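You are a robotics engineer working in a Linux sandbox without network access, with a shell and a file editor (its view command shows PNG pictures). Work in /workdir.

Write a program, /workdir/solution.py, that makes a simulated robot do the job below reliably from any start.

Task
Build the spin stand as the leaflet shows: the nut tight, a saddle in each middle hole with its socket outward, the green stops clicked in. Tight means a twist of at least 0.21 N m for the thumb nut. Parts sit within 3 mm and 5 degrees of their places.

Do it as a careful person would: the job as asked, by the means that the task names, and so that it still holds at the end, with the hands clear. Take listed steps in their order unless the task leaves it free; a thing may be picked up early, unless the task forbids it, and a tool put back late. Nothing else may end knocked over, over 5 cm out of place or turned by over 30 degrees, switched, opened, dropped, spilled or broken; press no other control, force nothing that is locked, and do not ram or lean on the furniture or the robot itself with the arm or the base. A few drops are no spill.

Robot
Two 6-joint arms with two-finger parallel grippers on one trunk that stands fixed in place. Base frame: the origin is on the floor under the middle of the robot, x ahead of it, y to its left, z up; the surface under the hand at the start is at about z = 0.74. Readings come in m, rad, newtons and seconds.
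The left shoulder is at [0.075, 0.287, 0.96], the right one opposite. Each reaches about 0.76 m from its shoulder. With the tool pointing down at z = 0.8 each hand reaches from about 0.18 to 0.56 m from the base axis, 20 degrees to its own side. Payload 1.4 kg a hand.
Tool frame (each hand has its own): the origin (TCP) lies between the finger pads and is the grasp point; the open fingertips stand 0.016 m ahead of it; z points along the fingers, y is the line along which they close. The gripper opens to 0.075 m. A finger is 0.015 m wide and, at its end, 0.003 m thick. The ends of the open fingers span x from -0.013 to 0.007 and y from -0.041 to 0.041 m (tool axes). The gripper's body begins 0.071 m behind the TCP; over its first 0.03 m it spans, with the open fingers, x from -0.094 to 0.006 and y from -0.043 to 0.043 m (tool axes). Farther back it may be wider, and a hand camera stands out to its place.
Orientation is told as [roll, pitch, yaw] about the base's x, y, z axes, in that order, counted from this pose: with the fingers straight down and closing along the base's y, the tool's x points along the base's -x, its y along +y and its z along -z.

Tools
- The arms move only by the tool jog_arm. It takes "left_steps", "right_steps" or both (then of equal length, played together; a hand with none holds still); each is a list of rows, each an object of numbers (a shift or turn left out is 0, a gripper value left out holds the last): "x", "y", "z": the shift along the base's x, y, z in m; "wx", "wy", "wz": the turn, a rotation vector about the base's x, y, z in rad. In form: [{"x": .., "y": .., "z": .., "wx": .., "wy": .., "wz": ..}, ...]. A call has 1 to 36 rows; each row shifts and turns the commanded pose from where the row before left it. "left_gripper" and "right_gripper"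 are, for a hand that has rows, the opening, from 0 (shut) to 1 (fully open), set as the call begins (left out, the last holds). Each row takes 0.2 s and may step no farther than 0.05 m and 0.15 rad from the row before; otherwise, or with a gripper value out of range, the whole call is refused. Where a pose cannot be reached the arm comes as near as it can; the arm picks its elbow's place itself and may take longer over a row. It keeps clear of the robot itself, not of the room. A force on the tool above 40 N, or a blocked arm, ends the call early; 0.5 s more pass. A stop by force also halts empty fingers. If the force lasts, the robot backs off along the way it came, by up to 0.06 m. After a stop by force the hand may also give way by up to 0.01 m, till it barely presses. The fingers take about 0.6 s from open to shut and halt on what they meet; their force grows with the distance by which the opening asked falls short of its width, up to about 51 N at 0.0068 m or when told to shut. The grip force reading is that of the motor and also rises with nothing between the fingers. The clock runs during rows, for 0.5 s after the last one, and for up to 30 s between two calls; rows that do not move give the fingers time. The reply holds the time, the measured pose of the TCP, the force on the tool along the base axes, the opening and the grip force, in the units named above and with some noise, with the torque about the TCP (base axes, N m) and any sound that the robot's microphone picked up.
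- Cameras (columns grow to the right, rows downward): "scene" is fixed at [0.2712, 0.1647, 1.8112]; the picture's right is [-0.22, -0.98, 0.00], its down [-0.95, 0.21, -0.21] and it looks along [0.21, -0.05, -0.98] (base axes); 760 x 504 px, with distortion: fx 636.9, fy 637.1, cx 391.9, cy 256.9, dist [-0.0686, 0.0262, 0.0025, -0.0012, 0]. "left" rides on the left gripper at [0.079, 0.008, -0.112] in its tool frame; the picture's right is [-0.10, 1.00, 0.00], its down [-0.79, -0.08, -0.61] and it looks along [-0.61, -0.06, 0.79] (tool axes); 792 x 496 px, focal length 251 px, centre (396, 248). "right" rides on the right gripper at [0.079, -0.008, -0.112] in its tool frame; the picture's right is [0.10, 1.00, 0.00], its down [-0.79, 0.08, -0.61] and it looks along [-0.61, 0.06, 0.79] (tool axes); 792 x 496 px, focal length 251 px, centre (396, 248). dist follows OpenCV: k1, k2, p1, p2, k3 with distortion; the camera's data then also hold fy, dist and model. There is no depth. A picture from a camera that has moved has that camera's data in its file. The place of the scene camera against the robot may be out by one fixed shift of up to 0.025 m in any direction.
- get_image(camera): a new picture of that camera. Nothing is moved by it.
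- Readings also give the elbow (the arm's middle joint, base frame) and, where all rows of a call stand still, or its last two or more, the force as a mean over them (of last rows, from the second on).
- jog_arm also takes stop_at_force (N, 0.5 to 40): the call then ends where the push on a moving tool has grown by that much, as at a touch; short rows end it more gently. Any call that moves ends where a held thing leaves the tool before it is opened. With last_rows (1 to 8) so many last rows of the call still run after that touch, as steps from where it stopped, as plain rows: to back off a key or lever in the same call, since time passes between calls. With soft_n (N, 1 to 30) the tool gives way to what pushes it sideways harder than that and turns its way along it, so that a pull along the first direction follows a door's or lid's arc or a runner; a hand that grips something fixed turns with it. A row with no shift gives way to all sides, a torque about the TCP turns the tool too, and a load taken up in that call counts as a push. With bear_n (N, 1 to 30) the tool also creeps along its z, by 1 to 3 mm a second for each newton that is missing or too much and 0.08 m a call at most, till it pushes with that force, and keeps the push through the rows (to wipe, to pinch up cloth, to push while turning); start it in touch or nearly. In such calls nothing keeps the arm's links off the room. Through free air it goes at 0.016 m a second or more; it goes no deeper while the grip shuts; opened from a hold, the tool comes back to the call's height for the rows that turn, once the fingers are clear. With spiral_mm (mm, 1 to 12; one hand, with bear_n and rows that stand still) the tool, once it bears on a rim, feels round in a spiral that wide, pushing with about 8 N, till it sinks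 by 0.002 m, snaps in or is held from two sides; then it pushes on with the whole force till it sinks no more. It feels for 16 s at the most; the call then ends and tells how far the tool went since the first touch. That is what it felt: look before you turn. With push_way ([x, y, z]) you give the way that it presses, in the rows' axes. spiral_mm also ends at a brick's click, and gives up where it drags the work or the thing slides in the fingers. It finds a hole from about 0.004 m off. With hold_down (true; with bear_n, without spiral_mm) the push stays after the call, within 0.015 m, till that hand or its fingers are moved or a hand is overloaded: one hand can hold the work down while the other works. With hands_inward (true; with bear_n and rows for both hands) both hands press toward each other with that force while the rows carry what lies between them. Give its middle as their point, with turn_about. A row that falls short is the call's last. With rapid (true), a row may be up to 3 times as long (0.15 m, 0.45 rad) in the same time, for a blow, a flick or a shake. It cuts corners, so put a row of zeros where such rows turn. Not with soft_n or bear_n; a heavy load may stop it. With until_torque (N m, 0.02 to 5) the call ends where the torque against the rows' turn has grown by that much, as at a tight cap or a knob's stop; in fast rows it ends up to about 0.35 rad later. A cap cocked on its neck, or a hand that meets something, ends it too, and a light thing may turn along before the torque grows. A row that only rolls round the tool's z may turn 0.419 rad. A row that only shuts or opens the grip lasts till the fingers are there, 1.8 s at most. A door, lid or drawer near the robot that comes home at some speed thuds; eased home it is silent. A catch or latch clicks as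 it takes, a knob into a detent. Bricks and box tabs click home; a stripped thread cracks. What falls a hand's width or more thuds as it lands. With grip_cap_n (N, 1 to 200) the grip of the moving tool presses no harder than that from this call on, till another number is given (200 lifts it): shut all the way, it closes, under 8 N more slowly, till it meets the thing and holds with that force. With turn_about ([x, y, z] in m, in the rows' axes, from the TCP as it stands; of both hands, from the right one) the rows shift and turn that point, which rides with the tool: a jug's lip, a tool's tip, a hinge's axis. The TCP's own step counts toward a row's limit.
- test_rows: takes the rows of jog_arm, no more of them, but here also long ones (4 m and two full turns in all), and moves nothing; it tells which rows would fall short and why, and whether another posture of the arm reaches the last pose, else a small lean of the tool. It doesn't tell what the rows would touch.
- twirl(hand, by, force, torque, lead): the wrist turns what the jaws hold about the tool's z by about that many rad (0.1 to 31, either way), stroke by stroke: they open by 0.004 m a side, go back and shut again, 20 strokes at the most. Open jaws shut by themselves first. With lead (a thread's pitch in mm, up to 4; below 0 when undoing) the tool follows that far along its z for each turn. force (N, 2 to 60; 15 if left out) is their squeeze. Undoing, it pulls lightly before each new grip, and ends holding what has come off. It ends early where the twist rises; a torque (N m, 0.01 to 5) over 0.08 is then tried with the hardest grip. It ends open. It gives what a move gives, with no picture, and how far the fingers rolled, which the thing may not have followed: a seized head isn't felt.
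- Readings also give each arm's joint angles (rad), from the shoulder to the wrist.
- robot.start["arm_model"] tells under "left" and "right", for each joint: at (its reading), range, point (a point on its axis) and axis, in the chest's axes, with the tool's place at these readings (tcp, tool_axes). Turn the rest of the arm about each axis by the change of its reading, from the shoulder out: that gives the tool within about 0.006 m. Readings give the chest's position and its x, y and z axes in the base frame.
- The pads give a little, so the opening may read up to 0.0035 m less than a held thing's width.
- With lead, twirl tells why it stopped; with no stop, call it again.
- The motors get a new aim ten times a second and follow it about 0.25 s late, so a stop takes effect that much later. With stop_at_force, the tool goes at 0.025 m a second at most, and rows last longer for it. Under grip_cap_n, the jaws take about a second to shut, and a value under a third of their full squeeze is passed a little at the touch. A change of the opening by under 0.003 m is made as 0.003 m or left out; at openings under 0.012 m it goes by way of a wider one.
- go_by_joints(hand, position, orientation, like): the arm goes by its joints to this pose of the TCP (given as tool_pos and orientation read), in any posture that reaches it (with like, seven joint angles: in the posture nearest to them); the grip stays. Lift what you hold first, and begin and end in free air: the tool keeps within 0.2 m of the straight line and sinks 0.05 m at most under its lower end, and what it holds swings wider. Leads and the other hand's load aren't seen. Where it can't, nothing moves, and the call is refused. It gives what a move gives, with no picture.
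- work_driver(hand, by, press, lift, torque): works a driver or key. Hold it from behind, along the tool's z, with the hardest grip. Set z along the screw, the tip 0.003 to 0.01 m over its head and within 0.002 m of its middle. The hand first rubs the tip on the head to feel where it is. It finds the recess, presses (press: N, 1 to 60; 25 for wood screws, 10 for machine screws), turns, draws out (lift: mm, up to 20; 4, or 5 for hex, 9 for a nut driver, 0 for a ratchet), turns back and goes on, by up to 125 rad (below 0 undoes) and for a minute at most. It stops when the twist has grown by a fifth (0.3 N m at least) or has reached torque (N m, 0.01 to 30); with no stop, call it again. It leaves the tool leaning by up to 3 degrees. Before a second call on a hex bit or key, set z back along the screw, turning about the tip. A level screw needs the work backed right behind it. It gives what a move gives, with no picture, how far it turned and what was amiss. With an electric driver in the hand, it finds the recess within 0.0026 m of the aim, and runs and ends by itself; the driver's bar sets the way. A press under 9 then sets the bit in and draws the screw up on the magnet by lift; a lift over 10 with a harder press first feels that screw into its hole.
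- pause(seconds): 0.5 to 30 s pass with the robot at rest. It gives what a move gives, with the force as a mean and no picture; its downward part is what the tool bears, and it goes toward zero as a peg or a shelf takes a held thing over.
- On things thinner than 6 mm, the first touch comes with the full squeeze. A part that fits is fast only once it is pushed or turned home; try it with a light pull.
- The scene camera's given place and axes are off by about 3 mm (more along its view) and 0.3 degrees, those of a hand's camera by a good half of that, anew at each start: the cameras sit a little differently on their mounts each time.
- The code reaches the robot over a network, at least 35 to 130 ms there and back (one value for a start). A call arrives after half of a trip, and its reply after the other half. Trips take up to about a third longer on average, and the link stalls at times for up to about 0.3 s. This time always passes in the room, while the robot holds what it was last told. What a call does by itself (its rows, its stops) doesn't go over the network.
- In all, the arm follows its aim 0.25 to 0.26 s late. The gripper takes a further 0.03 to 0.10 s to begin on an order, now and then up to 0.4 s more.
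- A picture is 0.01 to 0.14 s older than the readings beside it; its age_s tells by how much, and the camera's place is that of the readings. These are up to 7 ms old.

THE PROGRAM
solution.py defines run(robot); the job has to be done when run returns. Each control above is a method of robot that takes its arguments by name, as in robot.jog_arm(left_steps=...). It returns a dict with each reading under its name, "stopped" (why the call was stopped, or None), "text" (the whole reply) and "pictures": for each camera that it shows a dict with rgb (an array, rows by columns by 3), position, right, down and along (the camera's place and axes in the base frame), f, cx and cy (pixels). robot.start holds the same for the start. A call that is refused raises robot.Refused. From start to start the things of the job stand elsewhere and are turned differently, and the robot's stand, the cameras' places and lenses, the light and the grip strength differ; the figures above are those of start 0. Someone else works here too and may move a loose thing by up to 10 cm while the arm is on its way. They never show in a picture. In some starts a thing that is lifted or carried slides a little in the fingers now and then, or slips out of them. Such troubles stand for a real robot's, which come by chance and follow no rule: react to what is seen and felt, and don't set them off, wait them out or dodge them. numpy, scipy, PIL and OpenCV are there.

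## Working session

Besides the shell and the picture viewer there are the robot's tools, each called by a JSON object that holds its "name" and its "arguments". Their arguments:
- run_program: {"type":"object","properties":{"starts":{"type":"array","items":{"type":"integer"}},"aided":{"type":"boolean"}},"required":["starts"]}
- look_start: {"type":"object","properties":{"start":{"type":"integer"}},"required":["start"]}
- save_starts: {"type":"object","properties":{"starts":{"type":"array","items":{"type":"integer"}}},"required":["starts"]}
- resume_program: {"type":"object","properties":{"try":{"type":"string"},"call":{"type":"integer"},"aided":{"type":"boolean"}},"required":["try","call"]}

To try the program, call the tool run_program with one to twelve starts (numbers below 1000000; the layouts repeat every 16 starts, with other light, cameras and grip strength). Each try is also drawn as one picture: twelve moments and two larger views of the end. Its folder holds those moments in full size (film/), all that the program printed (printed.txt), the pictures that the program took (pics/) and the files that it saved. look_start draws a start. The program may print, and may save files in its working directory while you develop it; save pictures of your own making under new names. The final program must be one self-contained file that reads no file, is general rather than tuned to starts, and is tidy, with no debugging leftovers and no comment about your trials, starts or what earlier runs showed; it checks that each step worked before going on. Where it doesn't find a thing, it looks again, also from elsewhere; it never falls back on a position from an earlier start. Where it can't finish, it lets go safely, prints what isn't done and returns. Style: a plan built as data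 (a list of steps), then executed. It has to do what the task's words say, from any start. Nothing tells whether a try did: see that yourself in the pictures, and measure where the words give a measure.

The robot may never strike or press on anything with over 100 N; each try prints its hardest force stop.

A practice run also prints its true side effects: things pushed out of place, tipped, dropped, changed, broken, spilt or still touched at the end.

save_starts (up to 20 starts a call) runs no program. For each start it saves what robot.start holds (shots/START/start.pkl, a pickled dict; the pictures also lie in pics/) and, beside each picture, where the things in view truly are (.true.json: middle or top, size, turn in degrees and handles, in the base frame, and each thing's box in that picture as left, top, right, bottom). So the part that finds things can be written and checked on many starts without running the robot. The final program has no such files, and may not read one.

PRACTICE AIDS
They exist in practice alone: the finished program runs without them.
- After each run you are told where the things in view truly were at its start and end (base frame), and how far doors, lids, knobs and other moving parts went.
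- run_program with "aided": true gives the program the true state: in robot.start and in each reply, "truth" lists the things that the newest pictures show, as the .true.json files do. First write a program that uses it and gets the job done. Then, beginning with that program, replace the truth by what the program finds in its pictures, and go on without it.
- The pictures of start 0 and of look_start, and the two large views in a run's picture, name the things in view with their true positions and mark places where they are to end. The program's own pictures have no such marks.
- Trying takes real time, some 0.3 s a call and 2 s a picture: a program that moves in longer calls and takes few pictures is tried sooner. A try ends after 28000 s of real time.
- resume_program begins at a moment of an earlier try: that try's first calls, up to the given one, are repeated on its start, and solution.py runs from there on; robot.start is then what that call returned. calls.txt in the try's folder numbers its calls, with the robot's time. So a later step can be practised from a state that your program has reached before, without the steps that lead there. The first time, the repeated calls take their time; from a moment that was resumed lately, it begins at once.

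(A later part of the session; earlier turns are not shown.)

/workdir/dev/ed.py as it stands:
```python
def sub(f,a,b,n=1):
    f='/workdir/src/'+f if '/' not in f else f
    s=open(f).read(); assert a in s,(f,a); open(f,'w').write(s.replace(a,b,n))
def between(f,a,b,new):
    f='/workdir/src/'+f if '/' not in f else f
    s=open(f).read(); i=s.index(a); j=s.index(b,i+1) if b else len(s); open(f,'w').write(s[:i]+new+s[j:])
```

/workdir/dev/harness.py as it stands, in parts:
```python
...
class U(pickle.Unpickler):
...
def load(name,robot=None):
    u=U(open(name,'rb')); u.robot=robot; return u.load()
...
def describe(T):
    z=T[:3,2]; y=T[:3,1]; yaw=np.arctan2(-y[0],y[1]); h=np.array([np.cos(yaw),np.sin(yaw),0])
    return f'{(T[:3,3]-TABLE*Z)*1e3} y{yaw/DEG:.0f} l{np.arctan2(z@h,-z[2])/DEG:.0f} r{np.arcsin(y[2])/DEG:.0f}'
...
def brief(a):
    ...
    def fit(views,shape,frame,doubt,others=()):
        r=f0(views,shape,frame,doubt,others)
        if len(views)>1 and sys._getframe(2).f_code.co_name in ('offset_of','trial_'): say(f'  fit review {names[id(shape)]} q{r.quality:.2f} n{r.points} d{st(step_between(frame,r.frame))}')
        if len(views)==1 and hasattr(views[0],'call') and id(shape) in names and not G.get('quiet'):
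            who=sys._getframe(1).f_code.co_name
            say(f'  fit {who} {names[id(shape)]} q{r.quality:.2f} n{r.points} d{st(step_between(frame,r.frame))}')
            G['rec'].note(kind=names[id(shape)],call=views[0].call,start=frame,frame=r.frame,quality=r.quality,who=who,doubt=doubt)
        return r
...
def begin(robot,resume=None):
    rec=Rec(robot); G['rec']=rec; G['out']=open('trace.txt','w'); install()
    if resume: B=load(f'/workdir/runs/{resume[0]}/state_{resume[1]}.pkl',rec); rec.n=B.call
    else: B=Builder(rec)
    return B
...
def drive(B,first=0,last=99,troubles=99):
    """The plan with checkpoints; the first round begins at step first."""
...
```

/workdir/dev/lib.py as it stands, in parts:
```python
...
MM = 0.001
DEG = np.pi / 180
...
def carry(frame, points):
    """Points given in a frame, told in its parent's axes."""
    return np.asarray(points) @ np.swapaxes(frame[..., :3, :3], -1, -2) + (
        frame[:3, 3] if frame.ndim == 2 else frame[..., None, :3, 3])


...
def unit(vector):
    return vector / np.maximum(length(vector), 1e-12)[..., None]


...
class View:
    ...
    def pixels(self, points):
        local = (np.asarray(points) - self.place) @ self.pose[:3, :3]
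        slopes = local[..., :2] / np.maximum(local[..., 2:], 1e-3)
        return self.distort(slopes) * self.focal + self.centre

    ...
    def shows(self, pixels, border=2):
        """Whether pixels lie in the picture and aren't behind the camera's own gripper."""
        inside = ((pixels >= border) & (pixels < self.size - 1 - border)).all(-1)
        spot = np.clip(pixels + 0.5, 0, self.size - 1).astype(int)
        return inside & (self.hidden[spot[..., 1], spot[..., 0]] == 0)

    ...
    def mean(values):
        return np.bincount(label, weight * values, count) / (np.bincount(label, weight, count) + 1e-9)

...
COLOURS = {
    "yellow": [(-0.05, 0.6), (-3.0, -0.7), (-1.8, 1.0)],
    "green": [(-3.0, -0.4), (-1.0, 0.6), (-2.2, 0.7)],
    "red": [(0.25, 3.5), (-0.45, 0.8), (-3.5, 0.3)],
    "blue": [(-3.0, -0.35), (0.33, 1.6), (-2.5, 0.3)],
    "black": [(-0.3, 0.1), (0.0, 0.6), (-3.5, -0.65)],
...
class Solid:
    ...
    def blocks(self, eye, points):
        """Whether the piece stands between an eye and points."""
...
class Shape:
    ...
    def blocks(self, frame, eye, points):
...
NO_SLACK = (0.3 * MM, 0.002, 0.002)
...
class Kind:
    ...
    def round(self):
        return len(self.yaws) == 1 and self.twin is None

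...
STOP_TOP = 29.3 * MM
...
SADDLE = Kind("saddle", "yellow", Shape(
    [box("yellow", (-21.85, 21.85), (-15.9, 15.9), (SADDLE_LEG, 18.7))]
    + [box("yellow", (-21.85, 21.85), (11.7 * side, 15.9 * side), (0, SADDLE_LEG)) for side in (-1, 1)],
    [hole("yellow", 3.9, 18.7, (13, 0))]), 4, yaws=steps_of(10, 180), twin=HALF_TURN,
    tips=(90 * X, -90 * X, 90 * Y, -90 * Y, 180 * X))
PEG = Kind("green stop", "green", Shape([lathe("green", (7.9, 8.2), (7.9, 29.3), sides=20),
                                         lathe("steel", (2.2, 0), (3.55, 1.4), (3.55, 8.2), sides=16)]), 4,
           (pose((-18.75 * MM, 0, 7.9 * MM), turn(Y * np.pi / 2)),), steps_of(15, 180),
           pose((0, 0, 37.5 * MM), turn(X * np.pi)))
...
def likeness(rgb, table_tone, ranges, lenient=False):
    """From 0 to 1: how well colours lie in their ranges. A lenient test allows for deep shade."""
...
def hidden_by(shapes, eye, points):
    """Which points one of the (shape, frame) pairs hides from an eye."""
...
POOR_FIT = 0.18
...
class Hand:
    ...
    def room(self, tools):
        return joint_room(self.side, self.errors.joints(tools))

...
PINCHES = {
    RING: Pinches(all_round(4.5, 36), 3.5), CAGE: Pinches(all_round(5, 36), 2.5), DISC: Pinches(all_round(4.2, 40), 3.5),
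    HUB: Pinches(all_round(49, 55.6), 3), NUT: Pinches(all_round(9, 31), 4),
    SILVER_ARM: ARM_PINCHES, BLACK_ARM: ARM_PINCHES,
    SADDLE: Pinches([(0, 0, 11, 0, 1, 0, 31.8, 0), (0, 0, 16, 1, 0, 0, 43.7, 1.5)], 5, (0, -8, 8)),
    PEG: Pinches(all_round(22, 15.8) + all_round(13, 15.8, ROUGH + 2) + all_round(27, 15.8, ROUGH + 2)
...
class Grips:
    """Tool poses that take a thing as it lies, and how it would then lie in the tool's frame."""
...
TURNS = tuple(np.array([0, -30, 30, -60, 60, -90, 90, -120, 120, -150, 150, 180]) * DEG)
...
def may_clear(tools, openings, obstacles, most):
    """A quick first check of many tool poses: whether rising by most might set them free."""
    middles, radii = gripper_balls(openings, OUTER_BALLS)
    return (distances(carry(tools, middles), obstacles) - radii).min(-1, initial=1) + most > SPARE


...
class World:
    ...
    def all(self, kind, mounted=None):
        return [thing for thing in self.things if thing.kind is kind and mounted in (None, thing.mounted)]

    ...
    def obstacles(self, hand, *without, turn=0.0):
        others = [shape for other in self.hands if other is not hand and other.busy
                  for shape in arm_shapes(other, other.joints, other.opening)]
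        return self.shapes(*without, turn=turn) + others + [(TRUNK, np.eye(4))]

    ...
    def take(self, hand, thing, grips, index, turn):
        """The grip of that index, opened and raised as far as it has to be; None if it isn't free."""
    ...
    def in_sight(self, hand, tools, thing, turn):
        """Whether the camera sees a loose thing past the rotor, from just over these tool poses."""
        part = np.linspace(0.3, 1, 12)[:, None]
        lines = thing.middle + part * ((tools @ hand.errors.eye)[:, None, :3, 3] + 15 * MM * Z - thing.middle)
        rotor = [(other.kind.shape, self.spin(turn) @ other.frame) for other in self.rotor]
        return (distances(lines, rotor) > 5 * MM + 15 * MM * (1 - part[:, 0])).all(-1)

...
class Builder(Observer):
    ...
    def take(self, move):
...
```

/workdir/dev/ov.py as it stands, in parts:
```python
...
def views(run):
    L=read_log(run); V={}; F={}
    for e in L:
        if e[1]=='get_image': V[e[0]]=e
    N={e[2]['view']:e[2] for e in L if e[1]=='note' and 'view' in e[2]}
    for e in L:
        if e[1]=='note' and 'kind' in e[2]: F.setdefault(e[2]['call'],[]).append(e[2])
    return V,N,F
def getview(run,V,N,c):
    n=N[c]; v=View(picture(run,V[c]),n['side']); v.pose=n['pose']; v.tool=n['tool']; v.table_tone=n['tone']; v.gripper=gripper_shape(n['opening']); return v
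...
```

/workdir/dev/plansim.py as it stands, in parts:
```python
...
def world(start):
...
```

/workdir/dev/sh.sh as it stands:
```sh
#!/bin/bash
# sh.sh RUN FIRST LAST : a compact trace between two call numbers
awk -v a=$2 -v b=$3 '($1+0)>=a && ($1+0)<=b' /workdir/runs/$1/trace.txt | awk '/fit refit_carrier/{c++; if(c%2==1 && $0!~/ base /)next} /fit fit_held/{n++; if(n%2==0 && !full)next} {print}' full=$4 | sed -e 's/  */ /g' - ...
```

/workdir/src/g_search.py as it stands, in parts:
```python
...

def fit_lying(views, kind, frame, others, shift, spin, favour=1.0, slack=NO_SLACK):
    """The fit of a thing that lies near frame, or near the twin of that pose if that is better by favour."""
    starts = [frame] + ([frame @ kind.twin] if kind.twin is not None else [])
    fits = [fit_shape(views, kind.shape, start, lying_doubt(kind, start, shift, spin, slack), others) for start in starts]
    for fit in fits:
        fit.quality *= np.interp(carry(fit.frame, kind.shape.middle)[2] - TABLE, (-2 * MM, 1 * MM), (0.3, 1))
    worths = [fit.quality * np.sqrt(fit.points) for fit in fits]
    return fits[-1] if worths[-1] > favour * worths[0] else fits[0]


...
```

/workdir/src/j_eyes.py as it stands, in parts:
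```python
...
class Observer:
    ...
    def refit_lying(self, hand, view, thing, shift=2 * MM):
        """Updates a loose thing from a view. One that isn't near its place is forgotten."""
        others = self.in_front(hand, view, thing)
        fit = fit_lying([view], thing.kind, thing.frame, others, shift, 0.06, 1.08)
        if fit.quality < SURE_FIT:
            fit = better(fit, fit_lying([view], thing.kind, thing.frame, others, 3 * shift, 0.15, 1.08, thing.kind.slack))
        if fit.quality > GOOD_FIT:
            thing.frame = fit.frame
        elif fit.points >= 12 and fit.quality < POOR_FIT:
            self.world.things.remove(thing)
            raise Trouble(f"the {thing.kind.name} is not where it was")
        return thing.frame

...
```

```bash
cd /workdir; cat src/c_views.py; dev/sh.sh 033_start61 1076 1080 1 | cut -c1-170
```

```text
# ---------------------------------------------------------------- pictures

class View:
    """A picture with its camera. pose starts as the told one and is put right later."""

    def __init__(self, picture, side=None):
        self.rgb, self.side = picture["rgb"], side
        self.focal = np.array([picture["f"], picture.get("fy", picture["f"])])
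        self.centre = np.array([picture["cx"], picture["cy"]]) - 0.5
        self.lens = picture.get("dist")
        axes = np.array([picture["right"], picture["down"], picture["along"]]).T
        self.told = self.pose = pose(picture["position"], Rotation.from_matrix(axes).as_matrix())
        self.size = np.array(self.rgb.shape[1::-1])
        self.hidden = np.zeros(self.rgb.shape[:2], np.uint8)

    @property
    def place(self):
        return self.pose[:3, 3]

    def unmasked(self):
        view = copy.copy(self)
        view.hidden = np.zeros_like(self.hidden)
        return view

    def distort(self, slopes):
        if self.lens is None:
            return slopes
        k1, k2, p1, p2, k3 = self.lens
        x, y = slopes[..., 0], slopes[..., 1]
        r = x * x + y * y
        grow = 1 + r * (k1 + r * (k2 + r * k3))
        return np.stack([x * grow + 2 * p1 * x * y + p2 * (r + 2 * x * x),
                         y * grow + p1 * (r + 2 * y * y) + 2 * p2 * x * y], -1)

    def pixels(self, points):
        local = (np.asarray(points) - self.place) @ self.pose[:3, :3]
        slopes = local[..., :2] / np.maximum(local[..., 2:], 1e-3)
        return self.distort(slopes) * self.focal + self.centre

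    def slopes(self, pixels):
        slopes = seen = (np.asarray(pixels) - self.centre) / self.focal
        for _ in range(0 if self.lens is None else 5):
            slopes = slopes + seen - self.distort(slopes)
        return slopes

    def on_level(self, pixels, height=TABLE):
        return meet_level(self.pose, self.slopes(pixels), height)[0]

    def shows(self, pixels, border=2):
        """Whether pixels lie in the picture and aren't behind the camera's own gripper."""
        inside = ((pixels >= border) & (pixels < self.size - 1 - border)).all(-1)
        spot = np.clip(pixels + 0.5, 0, self.size - 1).astype(int)
        return inside & (self.hidden[spot[..., 1], spot[..., 0]] == 0)

    def tones(self, blur):
        """Logarithms of red over green, of blue over green, and of green."""
        logs = cv2.log(cv2.GaussianBlur(self.rgb.astype(np.float32), (0, 0), blur) + 6)
        return logs[..., 0] - logs[..., 1], logs[..., 2] - logs[..., 1], logs[..., 1].copy()


def meet_level(camera, slopes, height=TABLE):
    """Where a camera's rays meet a level plane, and at which depth."""
    axes = camera[..., None, :3, :] if camera.ndim > 2 else camera[:3]
    rays = axes[..., 0] * slopes[..., :1] + axes[..., 1] * slopes[..., 1:] + axes[..., 2]
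    depth = (height - axes[..., 2, 3]) / np.minimum(rays[..., 2], -1e-3)
    return axes[..., 3] + rays * depth[..., None], depth


def projection(camera, points):
    """Slopes of points, their derivatives by the points, and their depths."""
    local = (points - camera[:3, 3]) @ camera[:3, :3]
    depth = np.maximum(local[:, 2], 1e-3)
    slopes = local[:, :2] / depth[:, None]
    by_point = (camera[:3, :2].T - slopes[..., None] * camera[:3, 2]) / depth[:, None, None]
    return slopes, by_point, local[:, 2]


def by_step(by_point, levers):
    """Derivatives by a step of the frame that carries the points at these levers."""
    return np.concatenate([by_point, -by_point @ cross_matrix(levers)], -1)


def over_table(points):
    return (points[..., 0] > 0.19) & (points[..., 0] < 0.9) & (np.abs(points[..., 1]) < 0.78)


def masked_blur(values, weights, width):
    return cv2.GaussianBlur(values * weights, (0, 0), width) / (cv2.GaussianBlur(weights, (0, 0), width) + 1e-6)


def find_speckles(view):
    """The table's blue, violet and green speckles: pixels and their uncertainty.

    Also notes the table's tone in the view, against which colours are judged.
    """
    tones = view.tones(1.0 if view.side else 0.8)
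    coarse = [tone[2::4, 2::4] for tone in tones]
    grid = np.stack(np.meshgrid(np.arange(2, view.size[0], 4), np.arange(2, view.size[1], 4)), -1)
    likely = over_table(view.on_level(grid)) & (coarse[0] > 0) & (coarse[1] < -0.1) & (coarse[2] > 3.6)
    if likely.sum() < 200:
        view.table_tone = np.array([0.15, -0.3, 4.9])
        return np.zeros((0, 2)), np.zeros(0)
    middle = np.array([np.median(tone[likely]) for tone in coarse])
    for _ in range(3):
        away = np.hypot(coarse[0] - middle[0], coarse[1] - middle[1])
        close = likely & (away <= max(0.1, away[likely].min()))
        middle = np.array([coarse[0][close].mean(), coarse[1][close].mean(), np.median(coarse[2][close])])
    view.table_tone = middle
    bare = ((away < 0.13) & (coarse[2] > middle[2] - 1)).astype(np.float32)
    bare *= np.hypot(*(tone - masked_blur(tone, bare, 4) for tone in coarse[:2])) < 0.06

    def enlarge(values):
        return cv2.resize(values, tuple(view.size), interpolation=cv2.INTER_LINEAR)

    red, blue, light = (tone - enlarge(masked_blur(small, bare, width))
                        for tone, small, width in zip(tones, coarse, (3, 3, 2)))
    noise = 1.48 * np.median(np.abs(blue[2::4, 2::4][bare > 0]))
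    least = max(0.05, 4 * noise)
    foreign = (blue < -0.13) | (light < -0.75) | (light > 0.3) | (enlarge(cv2.GaussianBlur(bare, (0, 0), 3)) < 0.35)
    foreign = cv2.dilate(foreign.astype(np.uint8) | view.hidden, np.ones((5, 5), np.uint8))
    tint = np.maximum(np.maximum(blue + 0.3 * red, 0.7 * blue - 0.8 * red), 0)
    tint -= cv2.blur(cv2.morphologyEx(tint, cv2.MORPH_OPEN, np.ones((15, 15), np.uint8)), (7, 7))
    tops = cv2.dilate(tint, np.ones((9, 9), np.uint8))
    count, labels, boxes, _ = cv2.connectedComponentsWithStats(
        ((tint > 0.45 * tops) & (tops > least)).astype(np.uint8), connectivity=4)
    rows, columns = np.nonzero(labels)
    label, value = labels[rows, columns], tint[rows, columns]
    peak, top = np.zeros((2, count), np.float32)
    np.maximum.at(peak, label, value)
    np.maximum.at(top, label, tops[rows, columns])
    weight = np.maximum(value - 0.45 * peak[label], 0)

    def mean(values):
        return np.bincount(label, weight * values, count) / (np.bincount(label, weight, count) + 1e-9)

    pixels = np.stack([mean(columns), mean(rows)], -1)
    radius = np.sqrt(np.maximum(mean(columns ** 2.0 + rows ** 2.0) - (pixels ** 2).sum(-1), 0))
    good = ((np.bincount(label, foreign[rows, columns], count) == 0) & (peak > 1.3 * least)
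            & (peak >= 0.999 * top) & (boxes[:, 4] >= 4) & (boxes[:, 4] < 1200)
            & (boxes[:, :2] > 1).all(-1) & (boxes[:, :2] + boxes[:, 2:4] < view.size - 1).all(-1)
            & over_table(view.on_level(pixels)))
    return pixels[good], 0.35 + 0.1 * radius[good]


1076 travel.follow r rows17 trail[1.2 -2.8 -2.7] F[2.4 -3.1 1.6] open75.0
1076 -> .
1076 review_stand .
1076 search base 1 base@[466 159 0] q0.61
1076 search base 1 base@[466 159 0] q0.61
1076 offset_of . saddle@[369 182 95] .
1076 -> [0.2 -0.0 0.8]mm [-0.4 -0.7 -1.4]deg
1076 offset_of . saddle@[564 136 94] .
1076 -> [1.2 -0.3 1.6]mm [-0.3 -0.7 1.6]deg
1076 offset_of . saddle@[490 256 95] .
1076 -> [-0.2 -0.8 1.0]mm [0.0 -0.7 0.7]deg
1076 offset_of . saddle@[443 62 94] .
1076 -> [-0.3 -1.4 1.2]mm [-0.2 -0.7 -0.2]deg
1076 offset_of . green stop@[440 49 105] .
1076 -> [-0.4 -1.5 1.4]mm [-0.3 0.3 -1.0]deg
1076 offset_of . green stop@[356 185 105] .
1076 -> [-0.1 0.0 1.1]mm [0.4 -0.2 0.1]deg
1076 offset_of . green stop@[493 269 105] .
1076 -> [-0.2 -0.6 1.4]mm [0.6 -1.2 -2.1]deg
1076 search leaflet 1 leaflet@[738 209 2] q0.58
1076 search green stop 1 green stop@[695 -50 8] q0.68
1076 lay_aside [right green stop@[695 -50 8] [710.2 -46.0 17.3] y39 l50 r-20 open38 turn0 c12.7]
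1076 take [right green stop@[695 -50 8] [710.2 -46.0 17.3] y39 l50 r-20 open38 turn0 c12.7]
1076 reach [right green stop@[695 -50 8] [710.2 -46.0 17.3] y39 l50 r-20 open38 turn0 c12.7]
1076 go right [692.9 -24.8 92.4] y39 l50 r-20 0.0378
1077 travel.follow r rows21 trail[-5.0 3.9 1.5] F[-10.5 -5.4 1.2] open38.1
1077 align right . [1.0 0.0 9.5] 2
1078 lk 7/11 sd0.68 tool [687.0 -19.9 91.7] y40 l48 r-19
1078 L green stop q0.67 n97 d[0.2 0.0 0.1]mm [-0.0 0.0 -0.4]deg
1078 L green stop q0.79 n72 d[0.3 -0.3 0.1]mm [-0.0 0.0 -0.5]deg
1079 sink r rows13 trail[-0.2 -0.7 -2.1] F[5.2 3.1 -0.1] open38.1
1080 lk 0/6 sd1.17 tool [705.9 -39.6 40.8] y40 l50 r-21
1080 L green stop q0.60 n94 d[2.8 0.8 0.4]mm [-0.0 0.0 0.4]deg
1080 L green stop q0.82 n63 d[2.7 1.1 0.4]mm [-0.0 0.0 0.5]deg
1080 SURPRISE the green stop lies otherwise
1080 turn_rotor -1.571
1080 reach [left silver arm@[466 159 94] [329.2 191.9 111.0] y-13 l24 r0 open36 turn0 c5.5]
1080 go left [329.2 191.9 151.0] y-13 l24 r0 0.036
```

```bash
cd /workdir/dev; cat ov.py | head -60; cat rec.py | head -60
```

```text
"""ov.py run call[:nth] ... : overlays of the fits made in those pictures"""
from tools import *
from rec import *
import argparse
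KINDS={k.name:k for k in (BASE,JIG,LEAFLET)+PARTS}
def views(run):
    L=read_log(run); V={}; F={}
    for e in L:
        if e[1]=='get_image': V[e[0]]=e
    N={e[2]['view']:e[2] for e in L if e[1]=='note' and 'view' in e[2]}
    for e in L:
        if e[1]=='note' and 'kind' in e[2]: F.setdefault(e[2]['call'],[]).append(e[2])
    return V,N,F
def getview(run,V,N,c):
    n=N[c]; v=View(picture(run,V[c]),n['side']); v.pose=n['pose']; v.tool=n['tool']; v.table_tone=n['tone']; v.gripper=gripper_shape(n['opening']); return v
if __name__=='__main__':
    a=argparse.ArgumentParser(); a.add_argument('run'); a.add_argument('calls',nargs='+'); a.add_argument('-c',type=int,default=3); a.add_argument('-s',type=int,default=380); a.add_argument('-p',type=int,default=14); a.add_argument('-n',action='store_true'); a=a.parse_args()
    V,N,F=views(a.run); ims=[]
    for c in a.calls:
        c,*k=c.split(':'); c=int(c); v=getview(a.run,V,N,c)
        if k==['f']: im=cv2.resize(v.rgb[::-1,::-1,::-1],None,fx=a.s/792,fy=a.s/792,interpolation=cv2.INTER_AREA)
        elif k==['c']: im=cv2.resize((255*(v.rgb[::-1,::-1,::-1][90:330,276:516]/255.)**0.7).astype(np.uint8),(a.s,a.s),interpolation=cv2.INTER_CUBIC)
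        else:
            f=F[c][int(k[0]) if k else -1]; S=KINDS[f['kind']].shape
            im=overlay(v,[(S,f['frame'])],size=a.s,pad=a.p,others=[(v.gripper,v.tool)] if not a.n else [(Shape([box(None,(-1,1),(-50,50),(-50,50))]),v.pose@pose((0,0,.01),turn(Y*np.pi/2)))],gam=0.7)
        im=np.ascontiguousarray(im); cv2.putText(im,str(c),(3,14),0,0.5,(0,255,255),1); ims.append(im)
    mont(ims,'/workdir/tmp/o.png',a.c)
"""Development only: logs every call and its reply (pictures are saved by the tool itself)."""
import os; os.environ['OMP_NUM_THREADS']='1'; os.environ['OPENBLAS_NUM_THREADS']='1'
import pickle,time,copy
def strip(r):
    r=dict(r)
    if r.get('pictures'): r['pictures']={k:{a:b for a,b in c.items() if a!='rgb'} for k,c in r['pictures'].items()}
    return r
class Rec:
    def __init__(s,robot):
        s.r=robot; s.start=robot.start; s.Refused=robot.Refused; s.n=0; s.f=open('log.pkl','wb'); s.put('start',{},robot.start)
    def put(s,*a): pickle.dump((s.n,a[0],a[1],strip(a[2])),s.f); s.f.flush()
    def note(s,**kw): s.put('note',kw,{})
    def __getattr__(s,n):
        if n.startswith('_'): raise AttributeError(n)
        def f(**kw):
            s.n+=1; r=getattr(s.r,n)(**kw); s.put(n,kw,r); return r
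        return f
    def __reduce__(s): return (type(None),())
def read_log(run):
    import glob
    out=[]; f=open(f'/workdir/runs/{run}/log.pkl','rb')
    while True:
        try: out.append(pickle.load(f))
        except (EOFError,pickle.UnpicklingError): break
    files=sorted(glob.glob(f'/workdir/runs/{run}/pics/*.png'),key=lambda p:int(os.path.basename(p).split('_')[0]))
    for cam in ('scene','left','right'):
        F=[p for p in files if p.endswith(cam+'.png')]; C=[e[3]['pictures'][cam] for e in out if cam in (e[3].get('pictures') or {})]
        for p,c in zip(F[len(F)-len(C):],C): c['file']=p
    return out
def picture(run,entry,cam=None):
    import cv2
    n,name,kw,r=entry; cam=cam or kw['camera']; c=dict(r['pictures'][cam]); c['rgb']=cv2.imread(c['file'])[...,::-1].copy(); return c
```

```bash
cd /workdir/dev; cat > ../tmp/c.py <<'E'
import sys; sys.path.insert(0,'/workdir/dev')
from ov import *
import glob,os
rows=[]
for run in sorted(os.path.basename(p) for p in glob.glob('/workdir/runs/030_*'))+['033_start61']:
    V,N,F=views(run)
    for c,fs in F.items():
        fs=[f for f in fs if f['kind']=='green stop' and f['who'] in('<listcomp>','fit_lying')]
        if len(fs)<2 or c not in N: continue
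        v=getview(run,V,N,c); out=[]
        for f in fs[:2]:
            p=carry(f['frame'],(STOP_TOP+0.2*MM)*Z); cos=unit(v.place-p)@f['frame'][:3,2]
            px=v.pixels(p[None]); hid=v.gripper.blocks(v.tool,v.place,p[None])[0] or not v.shows(px)[0]
            if cos>0.15 and not hid:
                rgb=cv2.getRectSubPix(v.rgb,(3,3),tuple(map(float,px[0]))).reshape(-1,3).mean(0)
                l=np.log(rgb+6); out.append((round(cos,2),round(l[0]-l[1]-v.table_tone[0],2),round(l[1]-v.table_tone[2],2),round(float(likeness(rgb,v.table_tone,np.array(COLOURS['green']),True)),2),round(float(likeness(rgb,v.table_tone,np.array(COLOURS['green']))),2)))
            else: out.append(None)
        rows.append((run,c,out))
for k,name in ((0,'kept'),(1,'twin')):
    A=np.array([r[2][k] for r in rows if r[2][k]]); print(name,len(A)); print(np.percentile(A,[0,2,10,50,90,98,100],axis=0).round(2))
print([(r[0][-2:],r[1],r[2][0]) for r in rows if r[2][0] and r[2][0][4]<0.5])
print([(r[0][-2:],r[1],r[2][1]) for r in rows if r[2][1] and r[2][1][4]>0.5])
E
python3 ../tmp/c.py | sed 's/np.float64//g'
```

```text
kept 146
[[ 0.18 -1.55 -1.62  0.    0.  ]
 [ 0.18 -1.48 -1.58  0.    0.  ]
 [ 0.75 -1.41 -1.42  1.    1.  ]
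 [ 0.92 -1.27 -1.07  1.    1.  ]
 [ 0.95 -1.06 -0.63  1.    1.  ]
 [ 0.97 -0.05 -0.24  1.    1.  ]
 [ 0.97  0.   -0.15  1.    1.  ]]
twin 55
[[ 0.27 -1.39 -0.95  0.    0.  ]
 [ 0.3  -0.95 -0.79  0.    0.  ]
 [ 0.31 -0.16 -0.36  0.    0.  ]
 [ 0.43 -0.13  0.14  0.    0.  ]
 [ 0.79 -0.11  0.33  0.    0.  ]
 [ 0.92 -0.08  0.43  0.93  0.92]
 [ 0.93 -0.07  0.44  1.    1.  ]]
[('56', 678, ((0.78), (-0.0), (-0.24), 0.0, 0.0)), ('56', 680, ((0.74), (-0.13), (-0.17), 0.0, 0.0)), ('61', 1096, ((0.9), (-0.07), (-0.15), 0.0, 0.0)), ('61', 1098, ((0.94), (-0.06), (-0.3), 0.0, 0.0)), ('61', 1100, ((0.95), (-0.05), (-0.36), 0.0, 0.0)), ('61', 1102, ((0.94), (-0.05), (-0.2), 0.0, 0.0)), ('61', 1104, ((0.95), (-0.05), (-0.37), 0.0, 0.0))]
[('56', 661, ((0.92), (-1.39), (-0.95), 1.0, 1.0)), ('61', 1043, ((0.76), (-1.01), (-0.82), 1.0, 1.0))]
```

```bash
cd /workdir; dev/sh.sh 033_start61 987 987 1; dev/sh.sh 033_start61 1015 1015 1;  dev/sh.sh 033_start61 1043 1049 1 | grep " L "; python3 - <<'E'
import sys; sys.path.insert(0,'dev')
from ed import *
sub('src/g_search.py','''def fit_lying(views, kind, frame, others, shift, spin, favour=1.0, slack=NO_SLACK):''','''def pin_on_top(views, frame, others):
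    """From 0 to 1: whether the middle of a stop's top shows another colour than green, as its pin does if it lies the other way round."""
    top, doubts = carry(frame, STOP_TOP * Z), []
    for view in views:
        pixel = view.pixels(top)
        if unit(view.place - top) @ frame[:3, 2] > 0.3 and view.shows(pixel) and not hidden_by(others, view.place, top[None])[0]:
            rgb = cv2.getRectSubPix(view.rgb, (3, 3), tuple(map(float, pixel))).mean((0, 1))
            doubts.append(1 - likeness(rgb, view.table_tone, np.array(COLOURS["green"]), True))
    return np.mean(doubts or [0])


def fit_lying(views, kind, frame, others, shift, spin, favour=1.0, slack=NO_SLACK):''')
sub('src/g_search.py','''    worths = [fit.quality * np.sqrt(fit.points) for fit in fits]
''','''    worths = [fit.quality * np.sqrt(fit.points) * (1 - 0.35 * (kind is PEG and pin_on_top(views, fit.frame, others))) for fit in fits]
''')
E
python3 build.py
cat > tmp/c.py <<'E'
import sys; sys.path.insert(0,'/workdir/dev')
from ov import *
for run,calls in (('033_start61',(987,1015,1043,1078,1080,1096,1104)),('030_start56',(661,663,678,680))):
    V,N,F=views(run)
    for c in calls:
        if c not in F: continue
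        v=getview(run,V,N,c); f=F[c][0]
        for s in v.gripper.solids:
            cv2.fillConvexPoly(v.hidden,cv2.convexHull(np.clip(v.pixels(carry(v.tool,s.corners)),-3000,3000).astype(np.int32)),1)
        r=fit_lying([v],PEG,f['start'],[],2*MM,0.06,1.08)
        print(run,c,'flipped' if r.frame[:3,2]@f['start'][:3,2]<0 else 'kept',r.frame[:3,2].round(1),round(r.quality,2),r.points)
E
python3 tmp/c.py; grep -E "TROUBLE|SURPR" runs/030_start56/trace.txt
```

```text
 987 lk 0/2 sd2.08 tool [638.3 12.7 73.3] y-88 l-13 r44
 987 L green stop q0.04 n22 d[0.1 0.4 -0.0]mm [-0.0 -0.0 -0.1]deg
 987 L green stop q0.02 n11 d[0.0 -0.0 0.0]mm [0.0 0.0 0.0]deg
 987 L green stop q0.34 n15 d[-0.3 -4.8 0.0]mm [0.0 0.0 0.5]deg
 987 L green stop q0.13 n10 d[-2.3 -0.8 -0.0]mm [-0.0 -0.0 1.7]deg
 987 TROUBLE the green stop is not where it was
 987 === state t1 at call 987 cpu 32
 987 === step 0 freeing the hands
 987 free_hands
1015 lk 0/2 sd2.10 tool [638.9 14.3 73.3] y-88 l-13 r44
1015 L green stop q0.05 n21 d[-0.3 -0.4 -0.0]mm [-0.0 0.0 -0.1]deg
1015 L green stop q0.06 n8 d[-0.4 0.0 -0.0]mm [-0.0 -0.0 0.1]deg
1015 L green stop q0.18 n15 d[-0.5 -3.5 0.0]mm [-0.0 -0.0 2.6]deg
1015 L green stop q0.11 n8 d[-1.1 -0.1 -0.0]mm [-0.0 -0.0 0.7]deg
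1015 TROUBLE the green stop is not where it was
1015 === state t2 at call 1015 cpu 52
1015 === step 0 freeing the hands
1015 free_hands
1043 L green stop q0.20 n23 d[0.2 -2.5 0.0]mm [0.0 0.0 1.1]deg
1043 L green stop q0.23 n12 d[1.6 -1.1 0.0]mm [0.0 0.0 0.1]deg
1043 L green stop q0.46 n28 d[-4.1 -3.8 -0.0]mm [0.0 0.0 -1.9]deg
1043 L green stop q0.06 n25 d[2.3 4.1 0.0]mm [-0.0 0.0 -2.7]deg
1045 L green stop q0.00 n0 d[0.0 0.0 0.0]mm [0.0 0.0 0.0]deg
1045 L green stop q0.00 n0 d[0.0 0.0 0.0]mm [0.0 0.0 0.0]deg
1045 L green stop q0.00 n0 d[0.0 0.0 0.0]mm [0.0 0.0 0.0]deg
1045 L green stop q0.00 n0 d[0.0 0.0 0.0]mm [0.0 0.0 0.0]deg
1047 L green stop q0.30 n16 d[-0.0 1.0 -0.0]mm [0.0 0.0 0.6]deg
1047 L green stop q0.31 n8 d[-0.6 1.1 -0.0]mm [-0.0 -0.0 -0.4]deg
1047 L green stop q0.31 n16 d[0.1 0.9 -0.0]mm [0.0 0.0 2.1]deg
1047 L green stop q0.20 n9 d[-1.4 1.3 -0.0]mm [-0.0 -0.0 -0.5]deg
1049 L green stop q0.00 n0 d[0.0 0.0 0.0]mm [0.0 0.0 0.0]deg
1049 L green stop q0.00 n0 d[0.0 0.0 0.0]mm [0.0 0.0 0.0]deg
1049 L green stop q0.00 n0 d[0.0 0.0 0.0]mm [0.0 0.0 0.0]deg
1049 L green stop q0.00 n0 d[0.0 0.0 0.0]mm [0.0 0.0 0.0]deg
033_start61 987 flipped [-0.8  0.5  0. ] 0.59 11
033_start61 1015 flipped [-0.8  0.5  0. ] 0.37 13
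033_start61 1043 flipped [-0.8  0.5  0. ] 0.17 24
033_start61 1078 kept [ 1.   0.3 -0. ] 0.67 97
033_start61 1080 kept [ 1.   0.3 -0. ] 0.6 94
033_start61 1096 flipped [ 1.   0.3 -0. ] 0.66 91
033_start61 1104 flipped [ 1.   0.3 -0. ] 0.59 87
030_start56 661 kept [ 1.   0.3 -0. ] 0.17 100
030_start56 678 flipped [ 1.   0.3 -0. ] 0.2 83
030_start56 680 flipped [ 1.   0.2 -0. ] 0.73 99
 220      TROUBLE the right arm fell short: stopped in row 11 (right hand): the held thing left the tool; the commanded pose is now the measured one
 661       SURPRISE the green stop lies otherwise
 678      SURPRISE the green stop lies otherwise
 680      SURPRISE the green stop lies otherwise
```

```bash
cd /workdir; python3 - <<'E'
import sys; sys.path.insert(0,'dev')
from ed import *
sub('src/j_eyes.py','''elif fit.points >= 12 and fit.quality < POOR_FIT:
            self.world.things.remove''','''elif fit.points >= (12 if hand.opening > 5 * MM else 30) and fit.quality < POOR_FIT:
            self.world.things.remove''')
E
python3 build.py; cat > solution.py <<'E'
import sys; sys.path.insert(0,'/workdir/dev')
from harness import *
def run(robot):
    drive(begin(robot,("030_start59","t1")),troubles=5)
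E
```

```text
(no output)
```

{"name": "resume_program", "arguments": {"try": "030_start59", "call": 674}}

```text
start 59: the program ran to its end; ended at 1563 s after 126 calls; force stops 0; side effects: none; picture: runs/034_start59/film.png
truly, at the start (base frame, m): bearing ring middle [0.483, -0.165, 0.76], turned -90.0 degrees; ball cage middle [0.553, -0.165, 0.761], turned -90.0 degrees; bearing ring middle [0.483, -0.235, 0.76], turned -90.0 degrees; red hub middle [0.432, 0.327, 0.778], turned 113.0 degrees; silver arm middle [0.622, 0.156, 0.757], turned 95.0 degrees; black arm middle [0.628, -0.208, 0.757], turned -90.0 degrees; clamp disc middle [0.553, -0.235, 0.76], turned -90.0 degrees; yellow saddle middle [0.33, 0.071, 0.749], turned -88.0 degrees; yellow saddle middle [0.438, 0.232, 0.749], turned -50.0 degrees; yellow saddle middle [0.484, 0.108, 0.749], turned 61.0 degrees; yellow saddle middle [0.518, 0.242, 0.749], turned 13.0 degrees; thumb nut middle [0.423, 0.097, 0.746], turned -69.0 degrees; green stop peg middle [0.395, -0.221, 0.748], turned -10.0 degrees; green stop peg middle [0.399, -0.149, 0.748], turned -77.0 degrees; green stop peg middle [0.569, -0.095, 0.748], turned 105.0 degrees; green stop peg middle [0.485, -0.409, 0.748], turned 57.0 degrees
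truly, at the end (base frame, m): bearing ring middle [0.456, -0.044, 0.782], turned 132.0 degrees; bearing ring middle [0.457, -0.045, 0.772], turned 135.0 degrees; red hub middle [0.456, -0.044, 0.822], turned 99.0 degrees; silver arm middle [0.456, -0.045, 0.839], turned -79.0 degrees; black arm middle [0.457, -0.045, 0.839], turned 9.0 degrees; clamp disc middle [0.456, -0.045, 0.846], turned 140.0 degrees; yellow saddle middle [0.357, -0.06, 0.844], turned -172.0 degrees; yellow saddle middle [0.437, 0.054, 0.844], turned 102.0 degrees; yellow saddle middle [0.571, -0.125, 0.749], turned -1.0 degrees; yellow saddle middle [0.555, -0.029, 0.844], turned 9.0 degrees; thumb nut middle [0.456, -0.044, 0.854], turned -83.0 degrees; green stop peg middle [0.567, -0.027, 0.861], turned 167.0 degrees; green stop peg middle [0.344, -0.062, 0.861], turned -167.0 degrees; green stop peg middle [0.596, -0.444, 0.748], turned 29.0 degrees; green stop peg middle [0.435, 0.066, 0.861], turned -110.0 degrees
Trouble with the saddles: there is no way to take the saddle
Trouble with the saddles: there is no way to take the saddle
Trouble with the saddles: there is no way to take the saddle
Trouble with the saddles: there is no way to take the saddle
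stop at trouble there is no way to take the saddle
```

```bash
cd /workdir; grep -E "TROUBLE|SURPRISE|ERROR|shove|reach |take |search sad|put_down|set_down|turn_rotor|=== state" runs/034_start59/trace.txt | cut -c1-190 | sed 's/  */ /g' | head -20; ls runs/034_start59/pics | tail -12; cd dev; python3 ovs.py 034 59:686 59:688:f 59:690:f 59:700:f 59:702:f 59:704:f -s 520 -c 3
```

```text
 674 put_down right arr(3357, 4, 4) arr(3357,)
 708 search saddle 2 saddle@[361 -64 96] q0.68 saddle@[ 576 -131 19]U[ 0 0 -1] q0.70
 708 === state survey0 at call 708 cpu 21
 708 shove saddle@[ 576 -131 19]U[ 0 0 -1]
 708 TROUBLE there is no way to take the saddle
 708 === state t1 at call 708 cpu 26
 731 search saddle 1 saddle@[ 575 -131 19]U[ 0 0 -1] q0.58
 731 === state survey1 at call 731 cpu 43
 731 shove saddle@[ 575 -131 19]U[ 0 0 -1]
 731 TROUBLE there is no way to take the saddle
 731 === state t2 at call 731 cpu 47
 754 search saddle 1 saddle@[ 575 -131 19]U[ 0 0 -1] q0.63
 754 === state survey2 at call 754 cpu 62
 754 shove saddle@[ 575 -131 19]U[ 0 0 -1]
 754 TROUBLE there is no way to take the saddle
 754 === state t3 at call 754 cpu 65
 777 search saddle 1 saddle@[ 575 -131 19]U[ 0 0 -1] q0.74
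 777 === state survey3 at call 777 cpu 80
 777 shove saddle@[ 575 -131 19]U[ 0 0 -1]
 777 TROUBLE there is no way to take the saddle
843_left.json
843_left.png
846_right.json
846_right.png
848_right.json
848_right.png
850_right.json
850_right.png
852_right.json
852_right.png
854_right.json
854_right.pngTraceback (most recent call last):
  File "/workdir/dev/ovs.py", line 13, in <module>
    im=picture(run,V[c])['rgb'][...,::-1]
                   ~^^^
KeyError: 700
```

```bash
cd /workdir; python3 - <<'E'
import cv2,glob,os
F=sorted(glob.glob('runs/034_start59/pics/*.png'),key=lambda p:int(os.path.basename(p).split('_')[0]))
F=[f for f in F if 'right' in f][-2:]
import numpy as np
cv2.imwrite('tmp/o.png',np.hstack([cv2.imread(f)[::-1,::-1] for f in F]))
E
cat > tmp/b.py <<'E'
import sys; sys.path.insert(0,'/workdir/dev')
from harness import *
B=load(f'/workdir/runs/034_start59/state_t1.pkl'); W=B.world
s=W.all(SADDLE,False)[0]; print(s.frame.round(3), [brief(t) for t in W.things])
g=Grips(s,PINCHES[SADDLE],True); print(len(g.tools))
for h in B.hands:
  for tn in TURNS[:6]:
    r=h.room(g.tools); ok=np.flatnonzero(r>0.04)
    c=may_clear(g.tools[ok],g.width[ok]+6*MM,W.obstacles(h,s,turn=tn),g.give)
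    sight=W.in_sight(h,g.tools[ok],s,tn)
    T=[W.take(h,s,g,i,tn) for i in ok[c&sight]]
    print(h.side,round(tn/DEG),len(ok),c.sum(),(c&sight).sum(),sum(t is not None for t in T),[describe(t.tool) for t in T if t][:3])
E
python3 tmp/b.py
```

```text
[[ 1.0 -0.0  0.0  0.6]
 [-0.0 -1.0  0.0 -0.1]
 [ 0.0 -0.0 -1.0  0.8]
 [ 0.0  0.0  0.0  1.0]] ['base@[460 -49   0]', 'jig@[462 -46   0]', 'red hub@[460 -49  44]', 'silver arm@[460 -49  94]', 'black arm@[460 -49  94]', 'saddle@[442  49  95]', 'saddle@[559 -31  94]', 'green stop@[571 -28 105]', 'green stop@[349 -70 105]', 'green stop@[439  62 105]', 'clamp disc@[460 -49 104]', 'bearing ring@[460 -49  40]', 'bearing ring@[460 -49  30]', 'ball cage@[460 -49  34]', 'thumb nut@[460 -49 108]', 'leaflet@[701 -68   0]', 'saddle@[362 -68  95]', 'saddle@[ 576 -131   19]U[ 0  0 -1]', 'green stop@[ 606 -464    8]']
2016
left 0 41 0 0 0 []
left -30 41 0 0 0 []
left 30 41 0 0 0 []
left -60 41 0 0 0 []
left 60 41 0 0 0 []
left -90 41 0 0 0 []
right 0 449 35 35 24 ['[ 575.0 -133.1   16.5] y77 l20 r-0', '[ 574.9 -133.7   16.3] y77 l24 r-0', '[ 574.3 -133.5   16.3] y65 l24 r-0']
right -30 449 10 8 1 ['[ 574.2 -136.5   14.8] y77 l44 r-0']
right 30 449 0 0 0 []
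right -60 449 0 0 0 []
right 60 449 35 32 2 ['[ 575.5 -136.7   14.8] y89 l44 r-0', '[ 574.2 -136.5   14.8] y77 l44 r-0']
right -90 449 33 33 19 ['[ 575.0 -133.1   16.5] y77 l20 r-0', '[ 574.9 -133.7   16.3] y77 l24 r-0', '[ 574.3 -133.5   16.3] y65 l24 r-0']
```

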